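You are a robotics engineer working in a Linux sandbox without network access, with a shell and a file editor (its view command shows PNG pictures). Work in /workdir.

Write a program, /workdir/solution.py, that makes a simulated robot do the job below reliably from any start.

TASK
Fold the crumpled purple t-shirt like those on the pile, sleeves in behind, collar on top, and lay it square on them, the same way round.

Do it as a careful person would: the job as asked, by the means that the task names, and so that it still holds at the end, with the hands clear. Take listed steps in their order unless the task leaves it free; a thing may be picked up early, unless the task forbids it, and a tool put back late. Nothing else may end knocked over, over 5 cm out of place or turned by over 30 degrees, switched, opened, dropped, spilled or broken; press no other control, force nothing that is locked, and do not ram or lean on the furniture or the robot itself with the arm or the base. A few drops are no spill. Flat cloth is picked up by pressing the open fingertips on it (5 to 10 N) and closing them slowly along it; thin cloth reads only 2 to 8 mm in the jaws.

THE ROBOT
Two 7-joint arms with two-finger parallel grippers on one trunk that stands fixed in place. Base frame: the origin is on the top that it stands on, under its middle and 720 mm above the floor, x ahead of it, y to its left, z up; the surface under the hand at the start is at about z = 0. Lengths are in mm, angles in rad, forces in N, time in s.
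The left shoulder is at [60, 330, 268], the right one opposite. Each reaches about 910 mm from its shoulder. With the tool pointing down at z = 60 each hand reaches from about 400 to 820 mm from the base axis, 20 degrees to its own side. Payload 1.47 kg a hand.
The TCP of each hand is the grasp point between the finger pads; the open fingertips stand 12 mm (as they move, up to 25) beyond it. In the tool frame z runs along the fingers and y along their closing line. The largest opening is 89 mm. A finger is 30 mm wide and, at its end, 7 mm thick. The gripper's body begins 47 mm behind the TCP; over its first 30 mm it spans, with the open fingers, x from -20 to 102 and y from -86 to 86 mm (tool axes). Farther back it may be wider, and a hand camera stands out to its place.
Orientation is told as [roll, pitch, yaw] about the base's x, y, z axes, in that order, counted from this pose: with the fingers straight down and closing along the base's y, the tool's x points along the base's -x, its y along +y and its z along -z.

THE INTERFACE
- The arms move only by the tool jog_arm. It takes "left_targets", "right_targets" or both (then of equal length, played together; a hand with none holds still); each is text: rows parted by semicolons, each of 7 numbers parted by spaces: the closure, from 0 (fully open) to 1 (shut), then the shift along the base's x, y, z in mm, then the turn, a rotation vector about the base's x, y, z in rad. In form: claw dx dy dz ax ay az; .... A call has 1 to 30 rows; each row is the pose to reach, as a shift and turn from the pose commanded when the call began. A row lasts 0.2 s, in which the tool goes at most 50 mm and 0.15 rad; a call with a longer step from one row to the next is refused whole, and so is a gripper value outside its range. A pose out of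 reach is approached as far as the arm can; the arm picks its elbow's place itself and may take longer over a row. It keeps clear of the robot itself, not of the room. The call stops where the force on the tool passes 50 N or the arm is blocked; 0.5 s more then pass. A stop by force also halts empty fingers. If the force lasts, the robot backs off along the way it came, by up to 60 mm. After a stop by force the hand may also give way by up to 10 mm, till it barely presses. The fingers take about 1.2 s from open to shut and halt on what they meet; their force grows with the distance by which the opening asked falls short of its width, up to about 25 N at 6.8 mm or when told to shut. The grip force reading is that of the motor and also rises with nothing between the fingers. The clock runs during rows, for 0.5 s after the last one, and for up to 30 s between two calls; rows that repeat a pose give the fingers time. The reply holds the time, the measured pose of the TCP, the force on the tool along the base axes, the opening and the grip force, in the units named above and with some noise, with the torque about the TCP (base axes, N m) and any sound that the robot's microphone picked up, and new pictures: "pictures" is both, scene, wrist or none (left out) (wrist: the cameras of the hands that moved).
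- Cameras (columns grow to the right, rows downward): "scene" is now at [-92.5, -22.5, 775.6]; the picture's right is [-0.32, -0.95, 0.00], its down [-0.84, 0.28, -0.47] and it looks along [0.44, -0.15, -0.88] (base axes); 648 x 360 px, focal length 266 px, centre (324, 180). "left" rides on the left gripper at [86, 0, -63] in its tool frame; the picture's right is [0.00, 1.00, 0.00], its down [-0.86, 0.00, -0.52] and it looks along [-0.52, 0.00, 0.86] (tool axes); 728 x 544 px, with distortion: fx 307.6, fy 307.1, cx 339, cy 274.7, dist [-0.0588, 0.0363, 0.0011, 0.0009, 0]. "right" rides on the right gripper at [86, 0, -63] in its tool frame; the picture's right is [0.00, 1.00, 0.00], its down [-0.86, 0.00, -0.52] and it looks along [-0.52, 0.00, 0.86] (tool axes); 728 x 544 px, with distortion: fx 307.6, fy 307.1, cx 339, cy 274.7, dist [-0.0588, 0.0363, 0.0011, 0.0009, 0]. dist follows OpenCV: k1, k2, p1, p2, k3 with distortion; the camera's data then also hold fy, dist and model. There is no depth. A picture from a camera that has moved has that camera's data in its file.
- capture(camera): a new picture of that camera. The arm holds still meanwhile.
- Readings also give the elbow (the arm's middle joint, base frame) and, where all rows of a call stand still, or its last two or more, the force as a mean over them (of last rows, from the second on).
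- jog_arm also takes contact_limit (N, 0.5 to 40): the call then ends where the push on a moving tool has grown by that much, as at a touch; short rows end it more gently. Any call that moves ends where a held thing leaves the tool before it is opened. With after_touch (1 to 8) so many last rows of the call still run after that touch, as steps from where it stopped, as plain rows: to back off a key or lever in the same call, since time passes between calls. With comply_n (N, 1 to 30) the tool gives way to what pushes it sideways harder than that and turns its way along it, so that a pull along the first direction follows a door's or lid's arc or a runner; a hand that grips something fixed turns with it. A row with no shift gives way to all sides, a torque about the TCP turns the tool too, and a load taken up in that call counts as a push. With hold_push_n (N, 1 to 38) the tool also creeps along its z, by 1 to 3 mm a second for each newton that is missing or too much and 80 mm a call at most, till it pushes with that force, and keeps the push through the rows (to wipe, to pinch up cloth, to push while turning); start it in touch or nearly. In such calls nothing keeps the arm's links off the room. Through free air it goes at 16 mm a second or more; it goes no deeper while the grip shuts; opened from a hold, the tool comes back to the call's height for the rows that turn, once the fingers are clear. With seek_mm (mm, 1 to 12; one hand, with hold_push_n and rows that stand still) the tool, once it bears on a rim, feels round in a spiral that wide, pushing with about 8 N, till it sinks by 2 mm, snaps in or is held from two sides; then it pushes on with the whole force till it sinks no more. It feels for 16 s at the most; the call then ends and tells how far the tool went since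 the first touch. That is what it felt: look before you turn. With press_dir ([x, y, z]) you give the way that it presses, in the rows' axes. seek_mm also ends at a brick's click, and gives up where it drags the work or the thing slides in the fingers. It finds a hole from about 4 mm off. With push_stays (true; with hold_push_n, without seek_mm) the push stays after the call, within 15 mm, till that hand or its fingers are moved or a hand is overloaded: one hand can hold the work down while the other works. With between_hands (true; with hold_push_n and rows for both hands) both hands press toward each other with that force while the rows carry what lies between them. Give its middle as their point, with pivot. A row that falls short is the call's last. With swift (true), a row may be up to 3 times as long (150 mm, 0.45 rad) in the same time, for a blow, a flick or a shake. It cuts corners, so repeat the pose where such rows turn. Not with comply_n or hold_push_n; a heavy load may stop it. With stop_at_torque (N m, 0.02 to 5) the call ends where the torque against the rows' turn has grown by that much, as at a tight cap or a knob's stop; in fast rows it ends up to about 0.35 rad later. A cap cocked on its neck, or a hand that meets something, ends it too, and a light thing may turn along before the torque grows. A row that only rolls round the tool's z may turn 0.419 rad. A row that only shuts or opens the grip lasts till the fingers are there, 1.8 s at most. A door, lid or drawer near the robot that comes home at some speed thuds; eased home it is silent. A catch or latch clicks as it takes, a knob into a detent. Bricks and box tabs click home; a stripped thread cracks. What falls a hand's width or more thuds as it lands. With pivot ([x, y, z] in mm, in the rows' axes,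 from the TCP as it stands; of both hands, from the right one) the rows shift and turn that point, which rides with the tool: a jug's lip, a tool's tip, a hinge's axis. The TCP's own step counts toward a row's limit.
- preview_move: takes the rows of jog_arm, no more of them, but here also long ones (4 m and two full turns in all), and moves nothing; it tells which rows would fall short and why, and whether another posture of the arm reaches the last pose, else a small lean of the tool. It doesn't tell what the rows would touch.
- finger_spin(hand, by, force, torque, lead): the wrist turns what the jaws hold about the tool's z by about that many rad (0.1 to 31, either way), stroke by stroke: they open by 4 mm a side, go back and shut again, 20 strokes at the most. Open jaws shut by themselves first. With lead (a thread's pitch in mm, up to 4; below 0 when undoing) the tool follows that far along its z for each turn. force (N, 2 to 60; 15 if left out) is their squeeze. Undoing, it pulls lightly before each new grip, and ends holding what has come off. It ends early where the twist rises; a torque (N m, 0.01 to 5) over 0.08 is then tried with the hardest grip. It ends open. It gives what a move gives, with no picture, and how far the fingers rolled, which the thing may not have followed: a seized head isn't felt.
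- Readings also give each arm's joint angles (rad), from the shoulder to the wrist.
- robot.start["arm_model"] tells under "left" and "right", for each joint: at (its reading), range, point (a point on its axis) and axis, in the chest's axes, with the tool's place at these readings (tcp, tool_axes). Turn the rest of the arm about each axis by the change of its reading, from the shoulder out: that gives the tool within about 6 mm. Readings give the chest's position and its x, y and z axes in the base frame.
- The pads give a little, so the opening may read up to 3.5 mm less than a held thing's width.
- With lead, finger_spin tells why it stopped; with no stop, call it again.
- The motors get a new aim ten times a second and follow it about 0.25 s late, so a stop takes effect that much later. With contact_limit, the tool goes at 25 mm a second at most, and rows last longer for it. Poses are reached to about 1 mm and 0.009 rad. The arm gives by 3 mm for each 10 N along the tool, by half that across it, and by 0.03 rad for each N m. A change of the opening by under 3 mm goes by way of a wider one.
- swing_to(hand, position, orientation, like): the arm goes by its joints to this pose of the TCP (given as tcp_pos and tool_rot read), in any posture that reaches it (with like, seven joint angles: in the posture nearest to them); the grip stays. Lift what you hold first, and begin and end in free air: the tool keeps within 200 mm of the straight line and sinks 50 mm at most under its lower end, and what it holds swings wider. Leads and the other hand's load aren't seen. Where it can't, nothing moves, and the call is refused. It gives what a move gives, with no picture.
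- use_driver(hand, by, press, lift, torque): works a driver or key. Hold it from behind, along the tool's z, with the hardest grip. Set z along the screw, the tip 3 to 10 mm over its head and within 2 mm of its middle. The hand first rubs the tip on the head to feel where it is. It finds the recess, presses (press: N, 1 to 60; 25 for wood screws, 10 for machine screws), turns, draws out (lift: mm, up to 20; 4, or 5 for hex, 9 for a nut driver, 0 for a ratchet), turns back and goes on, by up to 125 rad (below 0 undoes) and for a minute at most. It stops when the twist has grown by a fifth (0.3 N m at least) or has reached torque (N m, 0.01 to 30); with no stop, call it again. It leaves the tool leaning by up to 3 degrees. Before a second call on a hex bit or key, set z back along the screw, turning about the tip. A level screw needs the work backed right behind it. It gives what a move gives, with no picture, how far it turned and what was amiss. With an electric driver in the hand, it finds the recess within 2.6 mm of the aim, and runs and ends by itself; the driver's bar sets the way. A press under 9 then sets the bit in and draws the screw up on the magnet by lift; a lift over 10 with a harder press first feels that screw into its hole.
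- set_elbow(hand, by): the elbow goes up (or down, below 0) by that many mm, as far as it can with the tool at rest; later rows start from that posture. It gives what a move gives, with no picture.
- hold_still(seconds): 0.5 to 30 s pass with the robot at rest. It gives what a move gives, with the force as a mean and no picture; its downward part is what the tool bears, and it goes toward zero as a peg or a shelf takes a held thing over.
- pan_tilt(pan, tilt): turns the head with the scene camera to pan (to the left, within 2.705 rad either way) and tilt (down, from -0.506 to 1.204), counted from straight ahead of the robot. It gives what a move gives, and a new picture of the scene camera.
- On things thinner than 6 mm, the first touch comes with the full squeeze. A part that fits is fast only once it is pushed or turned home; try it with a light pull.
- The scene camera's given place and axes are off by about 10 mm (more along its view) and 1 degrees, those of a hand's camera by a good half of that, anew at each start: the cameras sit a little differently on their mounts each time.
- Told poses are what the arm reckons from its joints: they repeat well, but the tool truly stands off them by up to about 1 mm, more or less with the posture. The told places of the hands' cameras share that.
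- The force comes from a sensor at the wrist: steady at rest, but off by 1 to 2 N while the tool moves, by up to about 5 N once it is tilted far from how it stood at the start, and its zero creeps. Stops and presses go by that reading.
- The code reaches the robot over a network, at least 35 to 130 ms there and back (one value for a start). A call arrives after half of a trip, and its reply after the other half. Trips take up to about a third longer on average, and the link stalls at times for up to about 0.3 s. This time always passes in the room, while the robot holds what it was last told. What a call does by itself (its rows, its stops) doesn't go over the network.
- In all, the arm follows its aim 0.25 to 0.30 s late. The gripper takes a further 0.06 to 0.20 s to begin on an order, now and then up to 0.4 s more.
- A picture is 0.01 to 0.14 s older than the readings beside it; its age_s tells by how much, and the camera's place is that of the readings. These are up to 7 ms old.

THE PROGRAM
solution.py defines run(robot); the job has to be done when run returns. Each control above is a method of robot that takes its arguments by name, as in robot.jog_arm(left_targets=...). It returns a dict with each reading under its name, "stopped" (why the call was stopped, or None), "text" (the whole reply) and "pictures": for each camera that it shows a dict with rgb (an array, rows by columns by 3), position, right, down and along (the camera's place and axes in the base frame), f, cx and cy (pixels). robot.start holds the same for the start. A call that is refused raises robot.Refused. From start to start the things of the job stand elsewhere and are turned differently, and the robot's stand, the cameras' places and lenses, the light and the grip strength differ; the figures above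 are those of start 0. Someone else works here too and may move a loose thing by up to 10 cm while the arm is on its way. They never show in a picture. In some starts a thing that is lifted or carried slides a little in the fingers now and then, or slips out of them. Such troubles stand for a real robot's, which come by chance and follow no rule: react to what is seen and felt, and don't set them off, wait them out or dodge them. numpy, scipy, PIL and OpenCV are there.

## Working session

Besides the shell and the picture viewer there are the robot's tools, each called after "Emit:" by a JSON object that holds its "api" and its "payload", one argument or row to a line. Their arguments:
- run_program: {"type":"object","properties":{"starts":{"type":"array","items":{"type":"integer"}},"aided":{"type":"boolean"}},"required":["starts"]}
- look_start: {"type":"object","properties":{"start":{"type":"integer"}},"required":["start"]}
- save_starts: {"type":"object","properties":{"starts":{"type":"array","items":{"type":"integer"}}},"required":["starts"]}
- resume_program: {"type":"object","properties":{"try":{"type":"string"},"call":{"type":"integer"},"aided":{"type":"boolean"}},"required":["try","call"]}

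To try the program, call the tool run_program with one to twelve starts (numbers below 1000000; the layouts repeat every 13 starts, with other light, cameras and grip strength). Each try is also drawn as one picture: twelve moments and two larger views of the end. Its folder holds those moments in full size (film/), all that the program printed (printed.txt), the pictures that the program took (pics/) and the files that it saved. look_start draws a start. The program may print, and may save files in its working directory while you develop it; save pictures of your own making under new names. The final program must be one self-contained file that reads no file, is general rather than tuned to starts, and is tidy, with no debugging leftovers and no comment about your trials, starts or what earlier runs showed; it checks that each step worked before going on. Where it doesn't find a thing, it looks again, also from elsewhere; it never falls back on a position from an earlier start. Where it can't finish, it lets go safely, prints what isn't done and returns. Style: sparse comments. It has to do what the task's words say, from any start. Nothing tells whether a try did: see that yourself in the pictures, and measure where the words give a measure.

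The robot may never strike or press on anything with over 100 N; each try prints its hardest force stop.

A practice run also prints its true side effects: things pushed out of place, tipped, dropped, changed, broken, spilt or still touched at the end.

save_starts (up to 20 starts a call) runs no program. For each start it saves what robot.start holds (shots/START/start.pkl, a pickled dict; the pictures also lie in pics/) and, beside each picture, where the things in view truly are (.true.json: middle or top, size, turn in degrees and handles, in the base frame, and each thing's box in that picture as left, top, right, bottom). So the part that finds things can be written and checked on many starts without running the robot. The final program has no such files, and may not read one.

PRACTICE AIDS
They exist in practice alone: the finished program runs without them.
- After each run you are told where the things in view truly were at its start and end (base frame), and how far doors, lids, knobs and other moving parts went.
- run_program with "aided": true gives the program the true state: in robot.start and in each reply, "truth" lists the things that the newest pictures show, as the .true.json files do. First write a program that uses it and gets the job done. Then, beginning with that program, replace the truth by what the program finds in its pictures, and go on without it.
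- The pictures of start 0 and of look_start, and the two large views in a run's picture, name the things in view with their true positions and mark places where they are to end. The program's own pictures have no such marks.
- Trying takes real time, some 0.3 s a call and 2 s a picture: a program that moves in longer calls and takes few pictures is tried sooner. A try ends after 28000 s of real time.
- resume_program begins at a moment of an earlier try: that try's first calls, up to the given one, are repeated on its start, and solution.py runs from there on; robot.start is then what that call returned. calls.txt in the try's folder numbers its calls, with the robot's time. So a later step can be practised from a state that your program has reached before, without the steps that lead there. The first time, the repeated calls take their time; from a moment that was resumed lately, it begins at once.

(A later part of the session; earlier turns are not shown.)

```bash
cd /workdir && cat src/c_plan.py
```

```text
SHOULDER_PINCH, HEM_PINCH, WAIST_PINCH, SIDE_PINCH = (128, -54), (150, -448), (153, WAIST), 110
WORK_SPOTS = np.array([[240, 60], [240, -60]])
TRAIL = patch((-570, -420, -150, 0), (30, 90, 80, 15))
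SPREAD = (np.array([[-1], [1]]) * [228, 189, 150, 140, 70, 0, 90]).reshape(-1, 1), np.tile(
    [-135, -223, -280, -350, -345, -300, -260], 2)[:, None]
FLANKS = np.repeat([-188, -145, 145, 188], 2)[:, None], np.tile([WAIST - 25, WAIST + 15], 4)[:, None]
FLAT = patch((-LENGTH, -230, -210, -117, -39, 0), (HALF_WIDTH, HALF_WIDTH, 212, 267, 148, 56))
HALVED, SLEEVES = patch((-250, 0), (HALF_WIDTH, HALF_WIDTH)), patch((-205, -120, -50), (212, 262, HALF_WIDTH))
TURNS = np.array(list(itertools.product((1, -1), (np.pi / 2, -np.pi / 2), (np.pi / 2, -np.pi / 2))))
GRIPS = np.array([(way, *cameras) for way in (1, -1) for cameras in ((0, np.pi), (0, 0), (np.pi, np.pi))])
FLAT_GRIPS = np.array([(heap, *grip) for heap in (0, 90) for grip in GRIPS])
SIDE_GRIPS = np.array(list(itertools.product((1, -1), (1, -1), (0, np.pi), (0, np.pi))))


class Room:
    """Where cloth may lie: on the table, clear of the robot, the pile and whatever else is there."""

    def __init__(self, table, things, pile):
        self.inside, self.clear = depth_in(table), -depth_in(things)
        self.off_pile = -depth_in(hull_mask(box(pile, PILE_HALF)))

    def relief(self, points):
        return PILE_TOP * (sample(self.off_pile, points) < 25)

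    def bare(self, points):
        return (sample(self.inside, points) > 5).all() and (sample(self.off_pile, points) > 18).all()

    def cost(self, firm, loose):
        """Firm points must lie flat and free; loose ones may droop over an edge or touch something."""
        costs = (excess(sample(self.inside, firm), 10, -35) + excess(sample(self.clear, firm), 30, -3)
                 + excess(sample(self.off_pile, firm), 40, 3),
                 excess(sample(self.inside, loose), 10, -90) + excess(sample(self.clear, loose), 25, -30)
                 + np.clip((35 - sample(self.off_pile, loose)) / 60, 0, 1))
        return sum(c.max(0) + c.mean(0) for c in costs)

    def brink(self, points):
        """Penalises letting go of cloth at the table's edge."""
        return excess(sample(self.inside, points), 35, 15).max(0)

    def drop_risk(self, a, b):
        """Penalises carrying cloth beyond the table's edge, or against the robot's own pole."""
        way = np.linspace(*np.broadcast_arrays(a, b), 5)
        return (excess(sample(self.inside, way), 20, -120) + excess(norm(way), 130, 65)).max(0)


def awkward(a, b):
    """A rough measure of how hard it is to pinch these two points."""
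    def cost(*points):
        reach = [norm(p - shoulder[:2]) for p, shoulder in zip(points, SHOULDERS)]
        return (sum(excess(r, 600, 790) + excess(r, 260, 170) for r in reach)
                + excess(unit(points[LEFT] - points[RIGHT])[..., 1], 0.3, -0.5))
    return np.minimum(cost(a, b), cost(b, a)) + sum(excess(p[..., 0], 160, 60) for p in (a, b))


def search(rng, ground, strain, choices, rough):
    """The least sum of ground(place) and strain(place, *choice), its place and its choice; rough guesses the strain."""
    x = rng.uniform([80, -700, -np.pi], [800, 700, np.pi], (12000, 3))
    place = Pose(x[:, :2], x[:, 2])
    x = np.repeat(x[np.argsort(ground(place) + rough(place))[:400]], 3, 0)
    pick = rng.integers(len(choices), size=len(x))
    for scale in (45, 30, 20, 12, 6, 0):
        place = Pose(x[:, :2], x[:, 2])
        cost = ground(place) + strain(place, *choices[pick].T)
        best = np.repeat(np.argsort(cost)[:25], 14)
        fresh = np.arange(len(best)) % 14 > 0
        x = x[best] + column(fresh) * rng.normal(size=(len(best), 3)) * [scale, scale, scale / 250]
        pick = np.where(fresh & (rng.random(len(x)) < 0.2), rng.integers(len(choices), size=len(x)), pick[best])
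    return cost.min(), Pose(x[0, :2], x[0, 2]), choices[pick[0]]


def viewpoint(points, z, height, avoid=None, hands=BOTH):
    """The hand and the states from which its camera sees these points best."""
    middle = (points.min(0) + points.max(0)) / 2
    camera, slant = (g.ravel() for g in np.meshgrid(np.arange(36) * np.pi / 18, (0, 0.2, 0.4, 0.6)))
    ahead, lean = heading(camera), 0.26 + slant
    back = height * np.tan(slant) + 86 * np.cos(lean) - 88 * np.sin(lean)
    level = z + height - 86 * np.sin(lean) - 88 * np.cos(lean)
    cost = excess(np.abs((points - middle) @ ahead.T).max(0) / height, 0.3, 0.55) + slant
    if avoid is not None:
        cost = cost + 2 * (np.cos(camera - avoid) > -0.3)
    choices = []
    for h in hands:
        state = one(h, middle - column(back) * ahead, level, camera, column(lean) * ahead)
        total = cost + effort((h,), [state], pinch=False) + excess(norm(Arm(h, state[:, h]).extra_lean), 0, 0.15)
        total += norm(middle - SHOULDERS[h, :2]) / 2000
        choices.append((total.min(), h, state[total.argmin()]))
    return min(choices, key=lambda choice: choice[0])[1:]


def either(way, a, b, z, cameras, lean=(0, 0), ease=0):
    """States with the left hand at a and the right at b, or the reverse; ease turns them toward side by side."""
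    middle, half = (a + b) / 2, column(way) * (a - b) / 2
    skew = axis_of(half, -half) - np.pi / 2
    half = column(norm(half)) * heading(np.pi / 2 + skew - ease * (skew - np.clip(skew, -0.6, 0.6)))
    return two(middle + half, middle - half, z, cameras, lean)


def bent(place, s, l, bend):
    """Points of a trail that bows sideways."""
    return place(s - 4 * bend * l / 570 * (1 + l / 570), l)


def trail_keys(hand, end, z, middle, place, camera, bend):
    """One hand lifts the shirt by an end until it hangs free, and lays it down in a line."""
    def key(at, z):
        swung = wrap(bearing(at - SHOULDERS[hand, :2]) - bearing(end - SHOULDERS[hand, :2]))
        return one(hand, at, z, camera + swung)
    return ([key(end, z), key((end + middle) / 2, max(z, 200)), key(middle, 600)]
            + [key(bent(place, 0, l, bend), z) for l, z in ((-570, 600), (-560, 540), (-370, 355), (-185, 185), (0, 18))])


def lay_keys(ends, middle, span, length, relief, place, way, *cameras, heap=0):
    """Both hands lift the shirt by two spots until that length hangs free, let some heap up, and lay the rest flat."""
    centre, half = (ends[0] + ends[1]) / 2, (ends[0] - ends[1]) / 2
    top, slack = length + 85, min(span / norm(2 * half), 1)
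    lift = [either(way, at + k * half, at - k * half, z, cameras, ease=ease) for at, k, z, ease in
            ((centre, 1, 0, 0), ((centre + middle) / 2, slack, 0.43 * top, 0.5), (middle, slack, top, 1))]
    across = np.where(place.s[..., 1] < 0, -span / 2, span / 2)
    length = length - heap
    first = relief(place(0, -length))
    last = np.max([relief(place(k * across, l)) for k in (-1, -0.5, 0, 0.5, 1) for l in (0, -50)], 0)
    lay = ((-length - 15, top), (-length - 15, length + 25 + first), (25 - length, length - 40 + first),
           (-last, 18 + last))
    return lift + [two(place(across, l), place(-across, l), z, cameras) for l, z in lay]


def turned_over(place, way):
    """Whether lay_keys turns the shirt over, if the first of its ends is at +s with the cloth toward -l."""
    return (way > 0) == (place.s[..., 1] < 0)


def pinch_effort(place, spots, room):
    """The effort of pinching the two spots (s, l) of a shirt laid at each of these places."""
    a, b = (place(*spot)[..., None, :] for spot in spots)
    return np.minimum(effort(BOTH, [either(GRIPS[:, 0], a, b, 0, GRIPS.T[1:])], room.relief).min(-1), 4)


def mirrored(spot):
    return spot, (-spot[0], spot[1])


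def side_keys(shirt, fold, z, target, side, way, *cameras):
    """Both hands lift the halved shirt along one side's crease; laid down to and fro, both sides end underneath."""
    def key(pose, s, z, ease=0):
        return either(way, pose(side * s, -48), pose(side * s, fold + 22), z, cameras, ease=ease)
    lay = ((45, 400), (45, 365), (-150, 165), (88, 16))
    return ([key(shirt, *k) for k in ((SIDE_PINCH, z), (90, z + 100), (0, PILE_TOP + 400, 1))]
            + [key(target, s, PILE_TOP + height) for s, height in lay])


def push_keys(hand, pile, axis, distance):
    """The open fingers push the pile along one of its own axes."""
    way = column(np.sign(distance)) * (pile.s, pile.l)[axis]
    touch = pile.at - way * (PILE_HALF[axis] + 15)
    return [one(hand, touch + way * column(d), -6, bearing(-way)) for d in (-30, np.abs(distance))]


def push_cost(hand, pile, axis, distance):
    keys = push_keys(hand, pile, axis, distance)
    slant = sum(excess(np.abs(Arm(hand, key[..., hand, :]).axes[..., 2, 1]), 0.03, 0.14) for key in keys)
    return np.where(np.abs(distance) < 1, 0, effort((hand,), keys, pinch=False) + slant + 0.1)


def stacking_effort(pile):
    target = Pose(pile.at[..., None, :], pile.angle).shifted(0, PILE_HALF[1])
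    return effort(BOTH, side_keys(target, WAIST, 0, target, *SIDE_GRIPS.T)[3:], pinch=False)


def out_of_reach(pile):
    return stacking_effort(pile).min(-1)


def in_the_way(pile):
    """How much the pile crowds the place where both hands can lay a shirt out."""
    gaps = [norm(np.maximum(np.abs(pile.local(spot)) - PILE_HALF, 0)) for spot in WORK_SPOTS]
    return np.maximum(165 - np.array(gaps), 0).mean(0) / 27


def plan_pushes(pile, table, things, trouble):
    """The pushes (axis, distance) that lessen the trouble with the pile's place; none if that is small."""
    best = (trouble(pile) - 1.0, [])
    if best[0] < 0:
        return []
    inside, clear = depth_in(table), -depth_in(things)
    steps = np.arange(-450, 451, 15.0)
    shifts = np.array(list(itertools.product(steps, steps)))
    s, l = patch(PILE_HALF[1] * np.array([-1, 1]), PILE_HALF[:1].repeat(2))
    for order in ((0, 1), (1, 0)):
        stops = [pile.shifted(*(shifts * k).T) for k in ((0, 0), np.eye(2)[order[0]], (1, 1))]
        swept = np.concatenate([Pose(a.at + t * (b.at - a.at), pile.angle)(s, l)
                                for a, b in zip(stops, stops[1:]) for t in (0.35, 0.7, 1)])
        cost = (excess(sample(inside, swept), -5, -25) + excess(sample(clear, swept), 35, 5)).max(0)
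        cost += np.abs(shifts).sum(1) / 800
        keep = np.argsort(cost)[:600]
        cost, moves, stops = cost[keep], shifts[keep], [Pose(stop.at[keep], pile.angle) for stop in stops]
        for axis, *legs in zip(order, stops, stops[1:]):
            for start, sign in zip(legs, (1, -1)):
                cost += np.min([push_cost(h, start, axis, sign * moves[:, axis]) for h in BOTH], 0)
        cost += trouble(stops[-1])
        if cost.min() < best[0]:
            best = (cost.min(), [(axis, moves[cost.argmin(), axis]) for axis in order if moves[cost.argmin(), axis]])
    print('dock', best)
    return best[1]
```

```bash
cd /workdir && cat src/d_job.py
```

```text
ROUNDS, CLAW, HOVER, HARDEST = 11, 0.5, 170, 2.8


def raised(state, mm):
    return state + [0, 0, mm, 0, 0, 0]


class Job:
    def __init__(self, robot):
        self.body = Body(robot)
        self.errors = np.zeros((2, 6))
        self.seen = np.zeros((NX, NY), bool)
        self.pile = self.home = self.expected = None
        self.pushes, self.laid_by = [], []
        self.on_pile = self.trailed = False
        self.rng = np.random.default_rng(0)

    # Looking

    def picture(self, hand):
        pic = self.body.call('capture', camera=HANDS[hand])['pictures'][HANDS[hand]]
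        return remounted(pic, self.errors[hand])

    def look(self, points, z, height, avoid=None, hands=BOTH):
        """A picture of these points from above, and the bearing of its camera."""
        hand, state = viewpoint(points, z, height, avoid, hands)
        self.body.travel(state)
        return self.picture(hand), state[hand, 3]

    def map_table(self, pics):
        for pic in pics:
            view = View([pic], 0)
            self.seen |= morph(view.kind == GREEN, cv2.MORPH_OPEN, 6) | view.cloth
        top = pieces(morph(self.seen, cv2.MORPH_CLOSE, 25), 1e5)
        if not top:
            raise Failed('the table was not seen')
        self.table = hull_mask(GRID[top[0]])
        robot = np.any([norm(GRID - at) < r for at, r in zip((*SHOULDERS[:, :2], 0), (64, 64, 52))], 0)
        self.things = robot | (~top[0] & (depth_in(self.table) > 45))

    def scan(self):
        """Where the head camera sees purple cloth, the largest piece first."""
        self.body.travel(ASIDE)
        pics = [self.body.call('pan_tilt', pan=pan, tilt=1.0)['pictures']['scene'] for pan in (-0.6, 0.6)]
        self.map_table(pics)
        cloth = np.any([View([pic], 25).cloth for pic in pics], 0)
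        return [GRID[part] for part in pieces(cloth & self.table, 4000)]

    def survey(self):
        """Calibrates the hand cameras, and finds the table, the pile and the shirt."""
        shots = [(h, self.body.robot.start['pictures'][HANDS[h]]) for h in BOTH]
        parts = self.scan()
        self.body.grip(BOTH, [CLAW])
        shots += [(h, self.picture(h)) for h in BOTH]
        middle = np.mean([part.mean(0) for part in parts[:2]] or [(400, 0)], 0)
        for h in BOTH:
            toward, avoid = middle - SHOULDERS[h, :2], None
            target = SHOULDERS[h, :2] + unit(toward) * np.clip(norm(toward), 380, 540)
            for height in (500, 400):
                try:
                    pic, avoid = self.look(target + np.outer([1, -1], unit(toward) * 250), 0, height, avoid, (h,))
                    shots.append((h, pic))
                except Failed as trouble:
                    print(trouble)
        self.errors = mount_errors(shots)
        pics = [remounted(pic, self.errors[h]) for h, pic in shots]
        self.map_table(pics)
        pile, quality = max((find_pile(View([pic], 35)) for pic in pics), key=lambda fit: fit[1])
        self.locate_pile(([box(pile, PILE_HALF)] if quality > 0.5 else []) + parts)
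        self.expected = self.off_pile(parts)

    def off_pile(self, parts):
        rests = [part[(np.abs(self.pile.local(part)) > PILE_HALF + 45).any(1)] for part in parts]
        return max(rests, key=len) if any(len(rest) > 500 for rest in rests) else None

    def locate_pile(self, places):
        for points in places:
            avoid = None
            for _ in range(3):
                pic, avoid = self.look(points, PILE_TOP, 330, avoid)
                pose, quality = find_pile(View([pic], 35))
                if quality > 0.5 and norm(pose.at - points.mean(0)) < 50:
                    self.pile = pose
                    return
                if quality > 0.4:
                    points, avoid = box(pose, PILE_HALF), None
        raise Failed('the pile was not found')

    def find_shirt(self):
        """A view that shows the whole shirt and no other cloth, or None."""
        free = self.table & ~morph(self.things, cv2.MORPH_DILATE, 12)
        for spot in ((420, 0), (420, 0), (300, 420), (300, -420)):
            if self.expected is None:
                self.expected = self.off_pile(self.scan())
            pics, points = [], spot + np.array([[200, 200], [-200, -200]]) if self.expected is None else self.expected
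            for height in (np.clip(0.9 * np.ptp(points, axis=0).max(), 340, 520), 420, 420):
                pics.append(self.look(points, 0, height)[0])
                if (View(pics[-1:], 35).kind == GREEN)[hull_mask(box(self.pile, PILE_HALF - 20))].mean() > 0.06:
                    self.locate_pile([box(self.pile, PILE_HALF)])
                view = View(pics, 6).single_out(self.pile, free)
                if not view.cuts:
                    break
                points = GRID[view.cuts[0]]
            self.expected = GRID[view.cloth] if view.cloth.any() else None
            if self.expected is not None:
                return view
        return None

    # Handling

    def pinch(self, hands, state, view, claw=CLAW):
        above = raised(state, HOVER)
        if len(hands) == 2:
            above[:, :2] += np.outer(SIDES, unit(state[LEFT, :2] - state[RIGHT, :2])) * 35
        self.body.travel(above)
        bare = View([self.picture(hands[0])], view.z).kind == GREEN
        if (bare & (depth_in(view.cloth) > 16)).sum() * RES ** 2 > 2500:
            raise Failed('the shirt has moved')
        self.body.glide(hands, [raised(state, 85), raised(state, 35), raised(state, 5)], claw, step=45)
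        self.body.grip(hands, [*np.linspace(claw, 1, 4)[1:], 1], hold_push_n=6)
        if min(self.body.read(h, 'finger_gap') for h in hands) < 1.2:
            raise Failed('a pinch came up empty')

    def release(self, hands):
        self.body.grip(hands, [0.65])
        state = self.body.state()
        above = raised(state, 60)
        above[:, 2] = np.maximum(above[:, 2], HOVER)
        self.body.glide(hands, [raised(state, 50), above], step=45)

    def room(self, things=False):
        return Room(self.table, self.things | things, self.pile)

    def plan_trail(self, hand, end, z, middle, cameras):
        room, bends = self.room(), (0, -110, 110)

        def lying(place, bend):
            ends = [bent(place, 0, l, bend) for l in (0, -430, -520)]
            return (room.cost(np.array(ends), bent(place, *TRAIL, bend)) + np.abs(bend) / 300
                    + (awkward(ends[0], ends[1]) + awkward(ends[0], ends[2])) / 2)

        def ground(place):
            return norm(place.at - end) / 3000 + room.drop_risk(middle, place(0, -570))

        def strain(place, camera, penalty, bend):
            keys = trail_keys(hand, end, z, middle, place, camera, bend)
            return lying(place, bend) + penalty + effort((hand,), keys, room.relief, z < 75)

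        choices = np.array([(*camera, bend) for camera in cameras for bend in bends])
        cost, place, (camera, _, bend) = search(self.rng, ground, strain, choices,
                                                lambda place: np.min([lying(place, b) for b in bends], 0))
        return cost, hand, trail_keys(hand, end, z, middle, place, camera, bend), bent(place, *TRAIL, bend)[:, 0]

    def lay_trail(self, hand, keys, footprint):
        self.expected, self.laid_by, self.trailed = footprint, [], True
        self.body.glide((hand,), keys[:-4], step=40, rest=3)
        self.on_pile = False
        self.body.glide((hand,), keys[-4:])
        self.release((hand,))

    def trail(self, view, ends=None, z=0):
        """Lets the shirt hang out from one hand."""
        points, plans = GRID[view.cloth], []
        middle = points.mean(0).astype(float)
        ends = ends or loose_ends(points)[:5]
        if self.trailed:
            ends = sorted(self.rng.permutation(ends), key=self.was_held)
        for rank, end in enumerate(ends[:4]):
            turns = np.arange(8) * np.pi / 4
            cameras = np.stack([bearing(end - middle) + turns, 0.4 * np.abs(np.cos(turns))], 1)
            for h in BOTH:
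                if norm(end - SHOULDERS[h, :2]) < 830:
                    cost, *plan = self.plan_trail(h, end, z, middle, cameras)
                    plans.append((cost + 0.5 * rank, *plan))
            if plans and min(plan[0] for plan in plans) < 1.5 + 0.5 * rank:
                break
        if not plans:
            raise Failed('the shirt is out of reach')
        _, hand, keys, place = min(plans, key=lambda plan: plan[0])
        self.pinch((hand,), keys[0], view)
        self.lay_trail(hand, keys[1:], place)
        return True

    def was_held(self, end):
        return any(norm(end - other) < 60 for other in self.laid_by)

    def pull(self):
        along = unit(self.body.read(LEFT, 'tcp_pos') - self.body.read(RIGHT, 'tcp_pos'))
        return (self.body.read(RIGHT, 'wrist_force') - self.body.read(LEFT, 'wrist_force')) @ along / 2

    def plan_spread(self, ends, middle, span, widest):
        room = self.room()
        sheet = patch((-230, -135, 0), (185, 228, widest / 2))
        cases = [[(215 * k, -138), (12 * k, -298)] for k in (1, -1)] + [mirrored((150, -305))]

        def ground(place):
            return (room.cost(place(*SPREAD), place(*sheet)) + norm(place(0, -200) - middle) / 3000
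                    + room.drop_risk(middle, place(0, -365)) + room.drop_risk(place(-200, -365), place(200, -365))
                    + room.brink(place(column([-110, 110]), -40)))

        def rough(place):
            return (awkward(place(widest / 2, 0), place(-widest / 2, 0))
                    + np.mean([awkward(place(*a), place(*b)) for a, b in cases], 0))

        def strain(place, *choice):
            ways = [lay_keys(ends, middle, width, 350, room.relief, place, *choice) for width in {span, widest}]
            return (1.5 * np.max([effort(BOTH, keys, room.relief) for keys in ways], 0)
                    + np.mean([pinch_effort(place, spots, room) for spots in cases], 0))

        return search(self.rng, ground, strain, TURNS, rough)[1:]

    def spread(self, view):
        """Lifts the shirt by two far ends, draws it taut and lays it down."""
        points, relief = GRID[view.cloth], self.room().relief
        middle = points.mean(0).astype(float)
        chords = [ends for ends in itertools.combinations(loose_ends(points), 2)
                  if norm(ends[0] - ends[1]) > 350 and not all(map(self.was_held, ends))]
        for ends in sorted(chords, key=lambda e: 30 * awkward(*e) - norm(e[0] - e[1]))[:2]:
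            span = 0.97 * norm(ends[0] - ends[1])
            widest = max(span, min(span + 130, 545))
            place, choice = self.plan_spread(ends, middle, span, widest)
            keys = lay_keys(ends, middle, span, 350, relief, place, *choice)
            if effort(BOTH, keys, relief) < HARDEST:
                break
        else:
            return False
        self.pinch(BOTH, keys[0], view)
        self.expected = place(*patch((-350, 0), (150, 280)))[:, 0]
        self.body.glide(BOTH, keys[1:4], step=38, rest=4)
        slack = self.pull()
        while span < widest - 5 and self.pull() < slack + 0.7:
            span = min(span + 20, widest)
            keys = lay_keys(ends, middle, span, 350, relief, place, *choice)
            self.body.glide(BOTH, keys[3:4], rest=2)
        self.body.glide(BOTH, keys[4:])
        self.release(BOTH)
        self.laid_by = keys[-1][:, :2]
        return True

    def lay(self, view, keys, footprint):
        self.pinch(BOTH, keys[0], view)
        self.expected, self.laid_by = footprint[:, 0], []
        self.body.glide(BOTH, keys[1:4], step=36, rest=4)
        self.body.glide(BOTH, keys[4:], step=30)
        self.release(BOTH)
        return True

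    def plan_flat(self, shirt, spot, face_up):
        """Lifts the shirt by the spot and its mirror image at the shoulders or the hem; face_up is a likelihood."""
        room, (s, l) = self.room(), spot
        by_hem = l < WAIST
        ends = [shirt(*spot) for spot in mirrored(spot)][::-1 if by_hem else 1]
        length, middle = -l if by_hem else LENGTH + l, shirt(0, WAIST)

        def laid(place):
            return (place.reversed() if by_hem else place).shifted(0, -l)

        def lying(place, heap):
            across, along = FLAT
            along = np.minimum(along, -heap) if by_hem else np.maximum(along, heap - LENGTH)
            word = sample(room.off_pile, laid(place)(0, LETTERS))
            return (room.cost(laid(place)(*FLANKS), laid(place)(across, along)) + excess(word, 40, -40) + heap / 300
                    + room.drop_risk(middle, place(0, heap - length)))

        def rough(place):
            return (np.minimum(lying(place, 0), lying(place, 90)) + awkward(place(s, 0), place(-s, 0))
                    + awkward(*(laid(place)(*p) for p in mirrored(WAIST_PINCH))))

        def keys(place, heap, *grip):
            return lay_keys(ends, middle, 2 * s, length, room.relief, place, *grip, heap=heap)

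        def strain(place, heap, *grip):
            return (lying(place, heap) + 1.5 * effort(BOTH, keys(place, heap, *grip), room.relief)
                    + pinch_effort(laid(place), mirrored(WAIST_PINCH), room)
                    + 4 * np.where(turned_over(place, grip[0]), face_up, 1 - face_up))

        cost, place, choice = search(self.rng, lambda p: norm(laid(p)(0, WAIST) - middle) / 3000, strain, FLAT_GRIPS,
                                     rough)
        return cost, keys(place, *choice), laid(place)(*FLAT)

    def flatten(self, view):
        """Lays the shirt out flat, face up if it can, once its shoulders or its hem lie open."""
        plans, room = [], self.room()
        shoulders, hem = find_shoulders(view), find_hem(view)
        if shoulders:
            key = sample(view.kind == YELLOW, shoulders(*patch((KEYCAP - 25, KEYCAP + 35), (30, 30)))).mean()
            plans.append(self.plan_flat(shoulders, SHOULDER_PINCH, float(key > 0.1)))
        if hem:
            word = sample(view.white, hem(*patch((LETTERS - 15, LETTERS + 15), (45, 45)))).mean()
            hidden = len(self.laid_by) and not (view.yellow & view.cloth).any()
            plans.append(self.plan_flat(hem, HEM_PINCH, 1 if word > 0.25 else 0.5 if hidden else 0))
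        for _, keys, footprint in sorted(plans, key=lambda plan: plan[0]):
            if effort(BOTH, keys, room.relief) < HARDEST and room.bare(keys[0][:, :2]):
                return self.lay(view, keys, footprint)
        return False

    def dock(self):
        """Where the pile will stand once it is within reach, and what it sweeps on its way there."""
        pushes, stop, swept = plan_pushes(self.pile, self.table, self.things, out_of_reach), self.pile, False
        for axis, distance in pushes:
            start, stop = stop, stop.shifted(*np.eye(2)[axis] * distance)
            swept = swept | hull_mask(np.vstack([box(start, PILE_HALF + 10), box(stop, PILE_HALF + 10)]))
        return stop, swept

    def fold_half(self, view):
        """Lifts the shirt by both sides of its waist, and lays it down with its lower half behind the chest."""
        found = find_face(view)
        if found is None:
            return False
        shirt, edges = found
        pile, swept = self.dock()
        room, target = self.room(swept), pile.shifted(0, PILE_HALF[1])
        ends, middle = shirt(edges + [21, -21], WAIST), shirt(0, WAIST)
        choices = np.array([(*a, *b) for a in GRIPS[:3, 1:] for b in SIDE_GRIPS[np.argsort(stacking_effort(pile))[:4]]])

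        def laid(place):
            return place.reversed().shifted(0, -WAIST)

        def ground(place):
            return (room.cost(laid(place)(*HALVED), laid(place)(*SLEEVES)) + norm(place.at - middle) / 3000
                    + room.drop_risk(middle, place(0, WAIST)))

        def keys(place, *cameras):
            way = np.where(turned_over(place, 1), -1, 1)
            return lay_keys(ends, middle, norm(ends[0] - ends[1]), -WAIST, room.relief, place, way, *cameras)

        def strain(place, *choice):
            return (1.5 * effort(BOTH, keys(place, *choice[:2]), room.relief)
                    + effort(BOTH, side_keys(laid(place), WAIST, 0, target, *choice[2:])))

        _, place, choice = search(self.rng, ground, strain, choices, lambda p: awkward(p(150, -60), p(-150, -60)))
        if effort(BOTH, keys(place, *choice[:2]), room.relief) > HARDEST or not room.bare(ends):
            return False
        return self.lay(view, keys(place, *choice[:2]), laid(place)(*patch((-250, 0), (260, 260))))

    def push(self, axis, distance):
        hand = min(BOTH, key=lambda h: push_cost(h, self.pile, axis, distance))
        start, stop = push_keys(hand, self.pile, axis, distance)
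        self.body.travel(raised(start, HOVER))
        self.body.grip((hand,), [0])
        self.body.glide((hand,), [raised(start, 60), start], step=45)
        self.body.glide((hand,), [stop], step=16)
        back = stop + 20 * join(heading(stop[:, 3]), [0, 0, 0, 0])
        self.body.glide((hand,), [back, raised(back, HOVER)], step=45)
        self.pile = self.pile.shifted(*np.eye(2)[axis] * distance)
        if self.on_pile:
            self.pile = find_packet(self.view_packet(), self.pile)[1]
        else:
            self.locate_pile([box(self.pile, PILE_HALF)])

    def move_pile(self, view, trouble):
        pushes = plan_pushes(self.pile, self.table, self.things | view.cloth, trouble)
        for axis, distance in pushes:
            self.home = self.home or self.pile
            self.pushes.append(axis)
            self.push(axis, distance)
        return bool(pushes)

    def make_room(self, view):
        return not self.pushes and self.move_pile(view, lambda pile: in_the_way(pile) + out_of_reach(pile) / 99)

    def fold_sides(self, view):
        """Carries the halved shirt to the pile, and folds its sides under as it lays it there."""
        found = find_half(view)
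        if found is None:
            return False
        self.locate_pile([box(self.pile, PILE_HALF)])
        self.move_pile(view, out_of_reach)
        shirt, fold, top = found
        target = self.pile.shifted(0, -(fold + top) / 2)
        costs = effort(BOTH, side_keys(shirt, fold, 0, target, *SIDE_GRIPS.T), self.room().relief)
        print('side', costs)
        if costs.min() > HARDEST + 1:
            return False
        keys = side_keys(shirt, fold, 0, target, *SIDE_GRIPS[costs.argmin()])
        self.pinch(BOTH, keys[0], view, 0.4)
        self.expected = None
        self.body.glide(BOTH, keys[1:4], step=34, rest=3)
        self.on_pile = True
        self.body.glide(BOTH, keys[4:], step=28)
        self.release(BOTH)
        return True

    def view_packet(self):
        return View([self.look(box(self.pile, PILE_HALF), PILE_TOP, 380)[0]], PILE_TOP + 16)

    def inspect(self):
        """Whether the shirt lies neatly on the pile; if not, it is taken off again."""
        view = self.view_packet()
        view.cloth = find_packet(view, self.pile)[0]
        if untidiness(view, GRID[view.cloth], self.pile) <= 1:
            return True
        print('the shirt does not lie neatly on the pile')
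        corners = sorted(box(self.pile, PILE_HALF - 28), key=lambda corner: -sample(depth_in(self.table), corner))
        self.trail(view, corners, PILE_TOP + 8)
        return False

    def pat(self):
        """Presses down the two corners of the fold."""
        for side in (1, -1):
            spot, cameras = self.pile(side * 78, -88), np.arange(12) * np.pi / 6
            hand, state = min(((h, one(h, spot, PILE_TOP + 30, c)) for h in BOTH for c in cameras),
                              key=lambda choice: effort(choice[:1], choice[1:]))
            self.body.travel(raised(state, 120))
            self.body.glide((hand,), [raised(state, 45), state], 0.7, step=25)
            self.body.grip((hand,), [0.7] * 8, hold_push_n=5)
            self.body.glide((hand,), [raised(state, 120)], step=45)

    def return_pile(self):
        for axis in self.pushes[::-1] * 2:
            distance = self.pile.local(self.home.at)[axis]
            if abs(distance) > 22:
                self.push(axis, distance - 6 * np.sign(distance))
        if self.home and norm(self.pile.at - self.home.at) > 45:
            raise Failed('the pile is not back in its place')
        self.pushes, self.home = [], None

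    def recover(self):
        """Lays down whatever still hangs from a hand, and lifts the hands clear."""
        body, state = self.body, self.body.state()
        holding = [h for h in BOTH if body.claws[h] > 0.9 and body.read(h, 'finger_gap') > 1.5 and state[h, 2] > 100]
        if holding:
            hand = max(holding, key=lambda h: body.read(h, 'finger_gap'))
            try:
                if body.claws[1 - hand] > 0.9:
                    self.release((1 - hand,))
                body.travel(np.where(column(np.equal(BOTH, hand)), body.state(), ASIDE), detour=False)
                at, z, camera = state[hand, :2], *state[hand, 2:4]
                _, _, keys, place = self.plan_trail(hand, at, z, at, np.array([[camera, 0]]))
                return self.lay_trail(hand, keys[2:], place)
            except Failed as trouble:
                print(trouble)
        state = body.state()
        busy = tuple(h for h in BOTH if body.claws[h] > 0.9 or state[h, 2] < 120)
        for h in busy:
            try:
                self.release((h,))
            except Failed as trouble:
                print(trouble)

    def work(self):
        """Each round takes the furthest step that the shirt's state allows and that hasn't kept failing."""
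        self.survey()
        steps = ((self.make_room, 1), (self.fold_sides, 2), (self.fold_half, 2), (self.flatten, 3), (self.spread, 2),
                 (self.trail, ROUNDS))
        tries = np.zeros(len(steps))
        for _ in range(ROUNDS):
            try:
                if not self.on_pile:
                    view = self.find_shirt()
                    if view is None:
                        print('the shirt was not found')
                        break
                    for rank, (step, limit) in enumerate(steps):
                        tries[rank] += 1
                        if tries[rank] <= limit and step(view):
                            tries[:rank] = 0
                            break
                        tries[rank] -= 1
                if self.on_pile and self.inspect():
                    return
            except Failed as trouble:
                print(trouble)
                self.recover()
        raise Failed('the shirt is not folded')


def run(robot):
    job = Job(robot)
    for stage in (job.work, job.return_pile, lambda: job.body.travel(ASIDE)):
        try:
            stage()
        except Failed as trouble:
            print(f'Not done: {trouble}')
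```

```bash
cd /workdir && cat src/z_dbg.py; cat lg.sh; cat rounds.py; cat trec.py; cat mkset.py; cat wall.sh; ls
```

```text
import os as _os, re as _re, time as _time, traceback as _tb
_LOG = open('log.txt', 'w')
np.set_printoptions(precision=2, suppress=True, linewidth=200)
def print(*a, **k):
    _LOG.write(' '.join(str(x) for x in a) + '\n'); _LOG.flush()
class _Spy:
    def __init__(s, r): s.r, s.start, s.Refused, s.n, s.truth = r, r.start, r.Refused, 0, r.start.get('truth')
    def __getattr__(s, name):
        def f(**k):
            t = _time.time()
            try: l = getattr(s.r, name)(**k)
            except s.Refused as e:
                print('   !! refused', name, e, {a: np.round(b, 2).tolist() for a, b in k.items() if isinstance(b, list)}); raise
            s.n += 1
            if 'left_tcp_pos' in l:
                print(f"#{s.n} {name} real {_time.time()-t:.0f} t={l['time']}", *[f"{h[0].upper()} {l[h+'_tcp_pos']} g{l[h+'_finger_gap']} F{l[h+'_wrist_force']} q3={l[h+'_joint angles'][2]:.2f} q7={l[h+'_joint angles'][6]:.2f}" for h in HANDS], l.get('stopped') or '')
            extra = [x for x in l['text'].split('\n') if x and not _re.match(r'(time|(left|right)_(tcp|tool|wrist|ft|finger|grip|joint|elbow|mean)|chest|head pan|stopped in|(left|right) joints allow)', x)]
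            if extra: print('   >>', ' | '.join(extra)[:400])
            if l.get('truth'):
                s.truth = l['truth']
                if l.get('pictures'):
                    for t in l['truth']:
                        if t['name'] == 'purple t-shirt': print('   truth', {a: t[a] for a in ('own_corners', 'neck', 'lies_open', 'top_z', 'corners')})
                        elif t['name'].startswith('folded'): print('   truth pile', t['centre'], t['yaw'])
            return l
        return f
_run = run
def run(robot):
    global SPY
    SPY = _Spy(robot)
    try: _run(SPY)
    except Exception: print(_tb.format_exc())
    print('cpu', _time.process_time())
def _logged(name, show):
    f = globals()[name]
    def g(*a, **k):
        r = f(*a, **k); print(name, show(r, a)); return r
    globals()[name] = g
_logged('search', lambda r, a: f'{r[0]:.2f} ground {float(a[1](Pose(r[1].at[None], np.array([r[1].angle])))[0]):.2f} {r[1].at.round()} {np.degrees(r[1].angle):.0f} {r[2]}')
_logged('mount_errors', lambda r, a: r * [57, 57, 57, 1, 1, 1])
def _why(hands, keys, relief):
    out = []
    for i, k in enumerate(keys):
        k = k.reshape(2, 6); arms = [Arm(h, k[h]) for h in BOTH]
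        t = {'clash': clash(*arms)}
        for h in hands:
            a = arms[h]; t['strain%d' % h] = a.strain; t['lean%d' % h] = (k[h, 2] < 75) * excess(norm(a.extra_lean), 0.1, 0.75)
            if relief: t['relief%d' % h] = excess((a.balls[9:12, 2] - RADII[9:12] - relief(a.balls[9:12])).min(), 18, -2) + excess(k[h, 2] - relief(k[h]), -10, -35)
            if i == 0: t['tilt%d' % h] = excess(abs(a.axes[2, 1]), 0.03, 0.3)
        out += [f'{i}:{n}={float(v):.1f}' + (f'(q7 {arms[int(n[-1])].joints[6]:.1f})' if n[:2] == 'st' else '') for n, v in t.items() if v > 0.5]
    return ' '.join(out)
_search, _effort = search, effort
def search(rng, ground, strain, choices, rough):
    global effort
    r = _search(rng, ground, strain, choices, rough)
    if r[0] > 2:
        effort = lambda hands, keys, relief=None, pinch=True: (len(keys) > 1 and print('why', _why(hands, keys, relief)), _effort(hands, keys, relief, pinch))[1]
        strain(r[1], *r[2]); effort = _effort
    return r

for _n in ('find_shoulders', 'find_hem'):
    _logged(_n, lambda r, a: r and f'{r.at.round()} {np.degrees(r.angle):.0f}')
def _method(name):
    f = getattr(Job, name)
    def g(s, *a, **k):
        t = s.body.now['time']; r = f(s, *a, **k)
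        if r: print('VIEW' if name == 'find_shirt' else 'DID', name, t, s.body.now['time'], len(r.eyes) if name == 'find_shirt' else '')
        return r
    setattr(Job, name, g)
def _stereo(job, label):
    hand, state = viewpoint(box(job.pile, PILE_HALF), PILE_TOP, 330)
    job.body.travel(state)
    for d in (0, 45, -45):
        s = state.copy(); s[hand, :2] += d * perp(heading(s[hand, 3]))
        if d: job.body.glide((hand,), [s], step=45)
        job.picture(hand)
    print('STEREO', label, [t['top_z'] for t in SPY.truth or [] if t['name'] == 'purple t-shirt'])
_return = Job.return_pile
def _return_pile(s):
    _return(s)
    if s.on_pile and SPY.truth:
        _stereo(s, 'base'); s.pat(); _stereo(s, 'pat')
Job.return_pile = _return_pile
for _n in ('find_shirt', 'trail', 'spread', 'flatten', 'fold_half', 'fold_sides', 'make_room'): _method(_n)
# lg.sh run starts...
r=$1; shift
for k in "$@"; do echo "== $k"; grep -v '^#\|truth\|taken\|^why\|mount\|^ \[\|^cpu\|None$\|^side\|^dock\|   >>' runs/${r}_start$k/log.txt | sed 's/np.float[0-9]*//g; s/search \([0-9.]*\) .*/S\1/; s/VIEW find_shirt [0-9.]* /\nV /; s/DID \([a-z_]*\) .*/\U\1/; s/\([0-9]\.[0-9][0-9]\)[0-9]*/\1/g; s/find_//' | tr '\n' '|' | sed 's/||/\n/g' | cut -c1-400; echo; done
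import sys,re,glob
from tools import *
# rounds.py out run start [first n]: the rectified picture that each round started from
out,run=sys.argv[1],sys.argv[2]; ims=[]
first=int(sys.argv[4]) if len(sys.argv)>4 else 0; N=int(sys.argv[5]) if len(sys.argv)>5 else 99
for k in sys.argv[3].split(','):
    d=f'runs/{run}_start{k}'; L=open(d+'/log.txt').read().split('\n'); n=0; last=None; r=0; mid=None; got=[]
    calls=open(d+'/calls.txt').read().split('\n')
    pics=sorted(glob.glob(d+'/pics/*.png'))
    nums=[int(p.split('/')[-1][:3]) for p in pics if 'scene' not in p]; caps=[x for x in nums if nums.count(x)==1]
    for i,l in enumerate(L):
        if '>> taken' in l: n=caps.pop(0)
        m=re.search(r"own_corners': (\[\[.*?\]\]).*neck': (\[.*?\])",l)
        if m: cs=np.array(eval(m.group(1))); neck=eval(m.group(2))
        if re.match('VIEW',l) and n!=last:
            last=n; f=[p for p in pics if int(p.split('/')[-1][:3])<=n+0][-1]
            got.append((f,cs,neck,l))
    for f,cs,neck,l in got[first:first+N]:
        c=cs[:,:2].mean(0); R=370; res=2.6
        im=top(load(f),c[0]-R,c[0]+R,c[1]-R,c[1]+R,res,6)[:,:,::-1].copy()
        for p,t in zip([*cs,neck],'HHSSN'):
            cv2.putText(im,t,(int((c[1]+R-p[1])/res)-4,int((c[0]+R-p[0])/res)+4),0,0.4,(255,255,255),1)
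        cv2.putText(im,f's{k} '+f.split('/')[-1][:3],(3,14),0,0.45,(0,255,255),1); ims.append(im)
cv2.imwrite(out,grid(ims,6)); print(len(ims))
import sys,pickle
from tools import *
exec(''.join(open(f'src/{n}.py').read() for n in ('a_arm','b_see')))
_p=print
def print(*a): pass
things=np.any([norm(GRID - at) < r for at, r in zip((*SHOULDERS[:, :2], 0), (76, 76, 64))], 0)
def make(e):
    pics=[remounted(load(f),e['err'][int('right' in f)]) for f in e['files']]; k=e['k']%13
    pile=Pose(e['pile'][:2],np.radians(e['pile'][2]+90)); table=hull_mask(np.load(f'v/table{0 if k==6 else k}.npy'))
    return View(pics,6).single_out(pile,table&~things),pics,pile,table
def draw(e,v,pics,marks,text,R=340,res=2.15):
    c=GRID[v.cloth]; c=(c.min(0)+c.max(0))/2
    ims=[top(p,c[0]-R,c[0]+R,c[1]-R,c[1]+R,res,6)[:,:,::-1].copy() for p in pics]; im=ims[0]
    for j in ims[1:]: im=np.where(im.max(2,keepdims=True)<45,j,im)
    xs=np.arange(c[0]+R,c[0]-R,-res); ys=np.arange(c[1]+R,c[1]-R,-res); G=np.dstack(np.meshgrid(xs,ys,indexing='ij'))
    im=np.clip(im*1.25,0,255).astype(np.uint8); im[sample(v.blind,G)]//=2; im[np.abs(sample(v.depth,G)-1)<1.5]=(255,255,255)
    px=lambda p:(int((c[1]+R-p[1])/res),int((c[0]+R-p[0])/res))
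    for P,col in marks:
        for p in P.reshape(-1,2): cv2.circle(im,px(p),2,col,-1)
    for p,t in zip([*e['truth']['own_corners'],e['truth']['neck']],'HHSSN'): cv2.putText(im,t,np.add(px(p),(-4,4)),0,0.4,(0,255,255),1)
    for i,t in enumerate([e['name']]+text): cv2.putText(im,t,(3,14+14*i),0,0.45,(0,255,255),1)
    return im
if __name__=='__main__':
    S=pickle.load(open('set.pkl','rb')); ims=[]
    for e in S:
        if not eval(sys.argv[2]): continue
        v,pics,pile,table=make(e)
        a=match_anywhere(v, outline((SHOULDER, 2), (SLEEVE[:2], 1), (SLEEVE[1:], 0.5)))
        sh,sl=(a(*outline((line, 1))[:, :2].T) for line in (SHOULDER, SLEEVE))
        shape=outline(([(HALF_WIDTH, 200), (HALF_WIDTH, 0), (0, 0)], 1)); b=match_anywhere(v,shape); hp=b(*shape[:,:2].T)
        t=[f"S {astray(v,sh):.2f} {[round(float(astray(v,x)),2) for x in np.split(sl,2)]} {int(covers(v,a(*patch((-150,-75),(120,120)))))}{int(covers(v,a([-56,56],-5)))} {'OK' if find_shoulders(v) else ''}",f"H {astray(v,hp):.2f} {int(covers(v,b(*patch((20,270),(150,150)))))} {'OK' if find_hem(v) else ''}"]
        ims.append(draw(e,v,pics,[(np.vstack([sh,sl]),(0,0,255)),(hp,(255,200,0))],t))
    cv2.imwrite(sys.argv[1],grid(ims,6)); _p(len(ims))
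import sys,re,glob,zlib
from tools import *
exec(''.join(open(f'src/{n}.py').read() for n in ('a_arm','b_see')))
out=[]
for run in sys.argv[2:]:
  for d in sorted(glob.glob(f'runs/{run}_start*')):
    k=int(d.split('start')[1]); T=open(d+'/log.txt').read(); m=re.search(r'mount_errors \[\[(.*?)\]\n \[(.*?)\]\]',T)
    err=np.array([[float(x) for x in g.split()] for g in m.groups()])/[57,57,57,1,1,1]
    pics=sorted(glob.glob(d+'/pics/*.png')); nums=[int(p.split('/')[-1][:3]) for p in pics if 'scene' not in p]; caps=[x for x in nums if nums.count(x)==1]
    table=hull_mask(np.load(f'v/table{0 if k%13==6 else k%13}.npy')); things=np.any([norm(GRID - at) < r for at, r in zip((*SHOULDERS[:, :2], 0), (64, 64, 52))], 0)
    got=[]; did=''
    for l in T.split('\n'):
        if '>> taken' in l: n=caps.pop(0); got.append([p for p in pics if int(p.split('/')[-1][:3])==n][-1])
        m=re.match(r'   truth pile (\[.*\]) (.*)',l)
        if m and eval(m.group(1))[2]>20: pile=(*eval(m.group(1))[:2],float(m.group(2)))
        if l.startswith('   truth {'): t=eval(l[9:])
        if l.startswith('DID'): did=l.split()[1]
        if l.startswith('VIEW'):
            w=l.split(); fs=got[-(int(w[4]) if len(w)>4 else 1):]
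            out.append(dict(name=f'{run[1:]}s{k} {n}',files=fs,err=err,pile=pile,k=k,truth=t,after=did)); did=''
pickle.dump(out,open(sys.argv[1],'wb')); print(len(out))
sh build.sh; (python world.py a.png ${1-0 1 2 3 4 5} > /tmp/o1 2>&1 &  python world.py b.png ${2-7 8 9 10 11 12} > /tmp/o2 2>&1; wait); cat /tmp/o1 /tmp/o2 | sed 's/\[[^]]*\] -\?[0-9]* \[[^]]*\]//g; s/search/S/g; s/ground/g/g; s/np.float[0-9]*//g; s/side \[[^]]*\]//g; s/DID \([a-z_]*\) [0-9. ]*/\1 /g; s/Traceback.*line/TB/'
python -c "
import cv2,numpy as np
cv2.imwrite('v/c.png',np.vstack([cv2.imread('v/a.png'),cv2.imread('v/b.png')]))"
build.sh
dev
dry5.py
dry7.py
dry8.py
dry9.py
ex
ex.sh
fake.py
fin.py
hmap.py
lg.sh
mkset.py
mont.py
pics
rounds.py
runs
set.pkl
shots
solution.py
src
src_015
src_016
start0
sub.py
summ.sh
t1.py
t2.py
t3.py
t4.py
tcal.py
tcal2.py
tcal3.py
tools.py
trec.py
trec2.py
troom.py
troom2.py
tsee.py
tv.py
v
wall.sh
world.py
```

```bash
cd /workdir && sh lg.sh 019 10 16 23 13 18 21; python rounds.py v/a.png 019 10,16,23; python rounds.py v/b.png 019 13,18,21
```

```text
== 10
|V 57.8 1|MAKE_ROOM
V 104.6 1|S2.25|S1.07|TRAIL
V 147.5 2|S4.17|SPREAD
V 195.8 2|face 0.45 [  0.   169.18] True|S4.12|a pinch came up empty
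V 232.6 1|face 0.46 [  0.   175.21] True|S0.42|S0.51|TRAIL
V 271.8 1|S3.48|SPREAD
V 316.4 1|face 0.16 [  0.   171.81] True|S4.11|SPREAD
V 363.8 2|S0.58|S0.50|TRAIL
V 410.3 1|S4.16|SPREAD
V 451.7 1|S0.52|S0.64|TRAIL
V 483.6 1|face 0.01 [0. 0.] True|S0.78|S0.65|a pinch came up empty|Not done: the shirt is not folded|

== 16
|V 56.6 1|MAKE_ROOM
V 101.7 1|S1.20|S0.69|TRAIL
V 145.0 1|S2.78|SPREAD
V 184.0 1|S2.10|a pinch came up empty
V 215.4 1|S0.49|S0.50|TRAIL
V 248.5 1|S2.49|a pinch came up empty
V 282.0 2|S2.48|SPREAD
V 329.4 2|hem [655.   2.] -18|S4.45|FLATTEN
V 370.5 1|S0.33|S0.45|TRAIL
V 406.1 1|S2.85|a pinch came up empty
V 435.4 1|S2.86|SPREAD|Not done: the shirt is not folded|Not done: the pile was not found|

== 23
|V 57.8 1|MAKE_ROOM
V 101.9 1|S2.46|S1.08|TRAIL
V 140.3 1|face 0.00 [0. 0.] True|S5.01|SPREAD
V 184.2 1|S4.99|SPREAD
V 224.9 1|face 0.26 [  0.   160.17] True|S0.72|S0.46|TRAIL
V 269.2 1|half -245.12 -36.10 57.82 -241.75 214.59 -241.75 248.49|face 0.01 [0. 0.] True|face 0.24 [-216.43  208.43] False|S5.00|SPREAD
V 307.3 1|face 0.46 [-177.58    0.  ] True|shoulders [352. 168.] 115|S4.33|S4.90|a move was stopped: stopped in row 7 (right hand): the held thing left the tool; the commanded pose is now the measured one|S0.59
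V 362.3 1|face 0.01 [0. 0.] True|S0.97|S0.60|TRAIL
V 403.1 1|face 0.00 [0. 0.] True|S5.01|SPREAD
V 441.0 1|S5.03|SPREAD
V 481.9 1|S0.48|S0.60|TRAIL|Not done: the shirt is not folded|

== 13
|V 53.3 1|S0.63|S0.19|TRAIL
V 92.0 1|S3.53|SPREAD
V 141.2 2|S2.99|SPREAD
V 185.8 1|shoulders [346. -16.] 47|S9.97|S1.70|S0.37|TRAIL
V 219.7 1|S4.66|SPREAD
V 259.8 1|S4.18|SPREAD
V 303.3 1|S0.62|S0.46|TRAIL
V 339.1 1|S3.21|SPREAD
V 374.1 1|face 0.00 [0. 0.] False|S2.75|SPREAD
V 416.8 1|shoulders [375.  20.] 44|S4.53|FLATTEN
V 460.8 2|half -386.42 -12.42 0.00 -136.39 211.60 -214.39 211.60|face 0.53 [-161.88  161.48] True|S1.52|FOLD_HALF|Not done: the shirt is not folded|

== 18
|V 51.3 1|S0.22|S0.52|TRAIL
V 95.8 1|S0.75|SPREAD
V 135.7 2|half -306.25 44.09 8.46 -210.69 338.77 -211.88 344.95|face 0.46 [-128.59  174.2 ] False|shoulders [299. 110.] -144|S0.56|FLATTEN
V 190.6 2|half -471.34 -6.45 7.12 -157.66 157.88 -191.73 230.86|face 0.53 [-163.31  178.9 ] True|S0.79|FOLD_HALF
V 228.9 1|half -241.04 12.10 1.89 -183.31 186.75 -208.47 230.87|a move fell short|S0.16
V 291.3 1|half -220.73 -31.90 27.21 -97.76 216.25 -128.55 217.45|face 0.26 [-14.75 175.96] False|face 0.03 [0. 0.] True|S0.08|S0.31|TRAIL
V 326.9 1|face 0.18 [-83.8  104.17] False|S0.09|S0.28|TRAIL
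V 364.7 1|half -256.55 -74.11 83.71 -57.05 225.98 -114.57 229.15|face 0.0 [-60.  94.] False|face 0.06 [0. 0.] False|S0.25|S0.17|TRAIL
V 409.5 1|half -296.12 -94.51 8.23 -228.19 247.81 -228.19 251.61|face 0.36 [-136.86  133.3 ] False|S0.85|SPREAD
V 454.7 1|S0.34|SPREAD
V 499.2 2|S0.32|S1.04|TRAIL|Not done: the shirt is not folded|

== 21
|V 47.9 1|S0.47|S0.19|TRAIL
V 85.7 1|S2.35|SPREAD
V 128.2 1|half -260.61 4.42 36.86 -172.87 194.28 -191.60 256.95|face 0.53 [-181.19  177.91] True|S3.03|FOLD_HALF
V 176.4 1|half -247.99 3.86 2.76 -165.95 183.35 -195.82 221.29|FOLD_SIDES|inspect [-114.72 -144.51] [104.93 118.64] [[0.01, 0.14, 0.49], [0.36, 0.33, 0.08], [1.06, 0.33, 0.06], [0.04, 0.43, 0.06]] [(0.59)]|the shirt does not lie neatly on the pile|S0.64|S0.31|TRAIL
V 254.1 1|S0.11|S0.13|TRAIL
V 290.6 1|S2.59|SPREAD
V 336.6 2|S1.97|SPREAD
V 374.0 1|S0.27|S0.64|a pinch came up empty
V 408.2 2|S0.26|S0.44|TRAIL
V 444.9 2|S1.86|SPREAD
V 483.1 1|S2.02|a pinch came up empty|Not done: the shirt is not folded|

33
33
```

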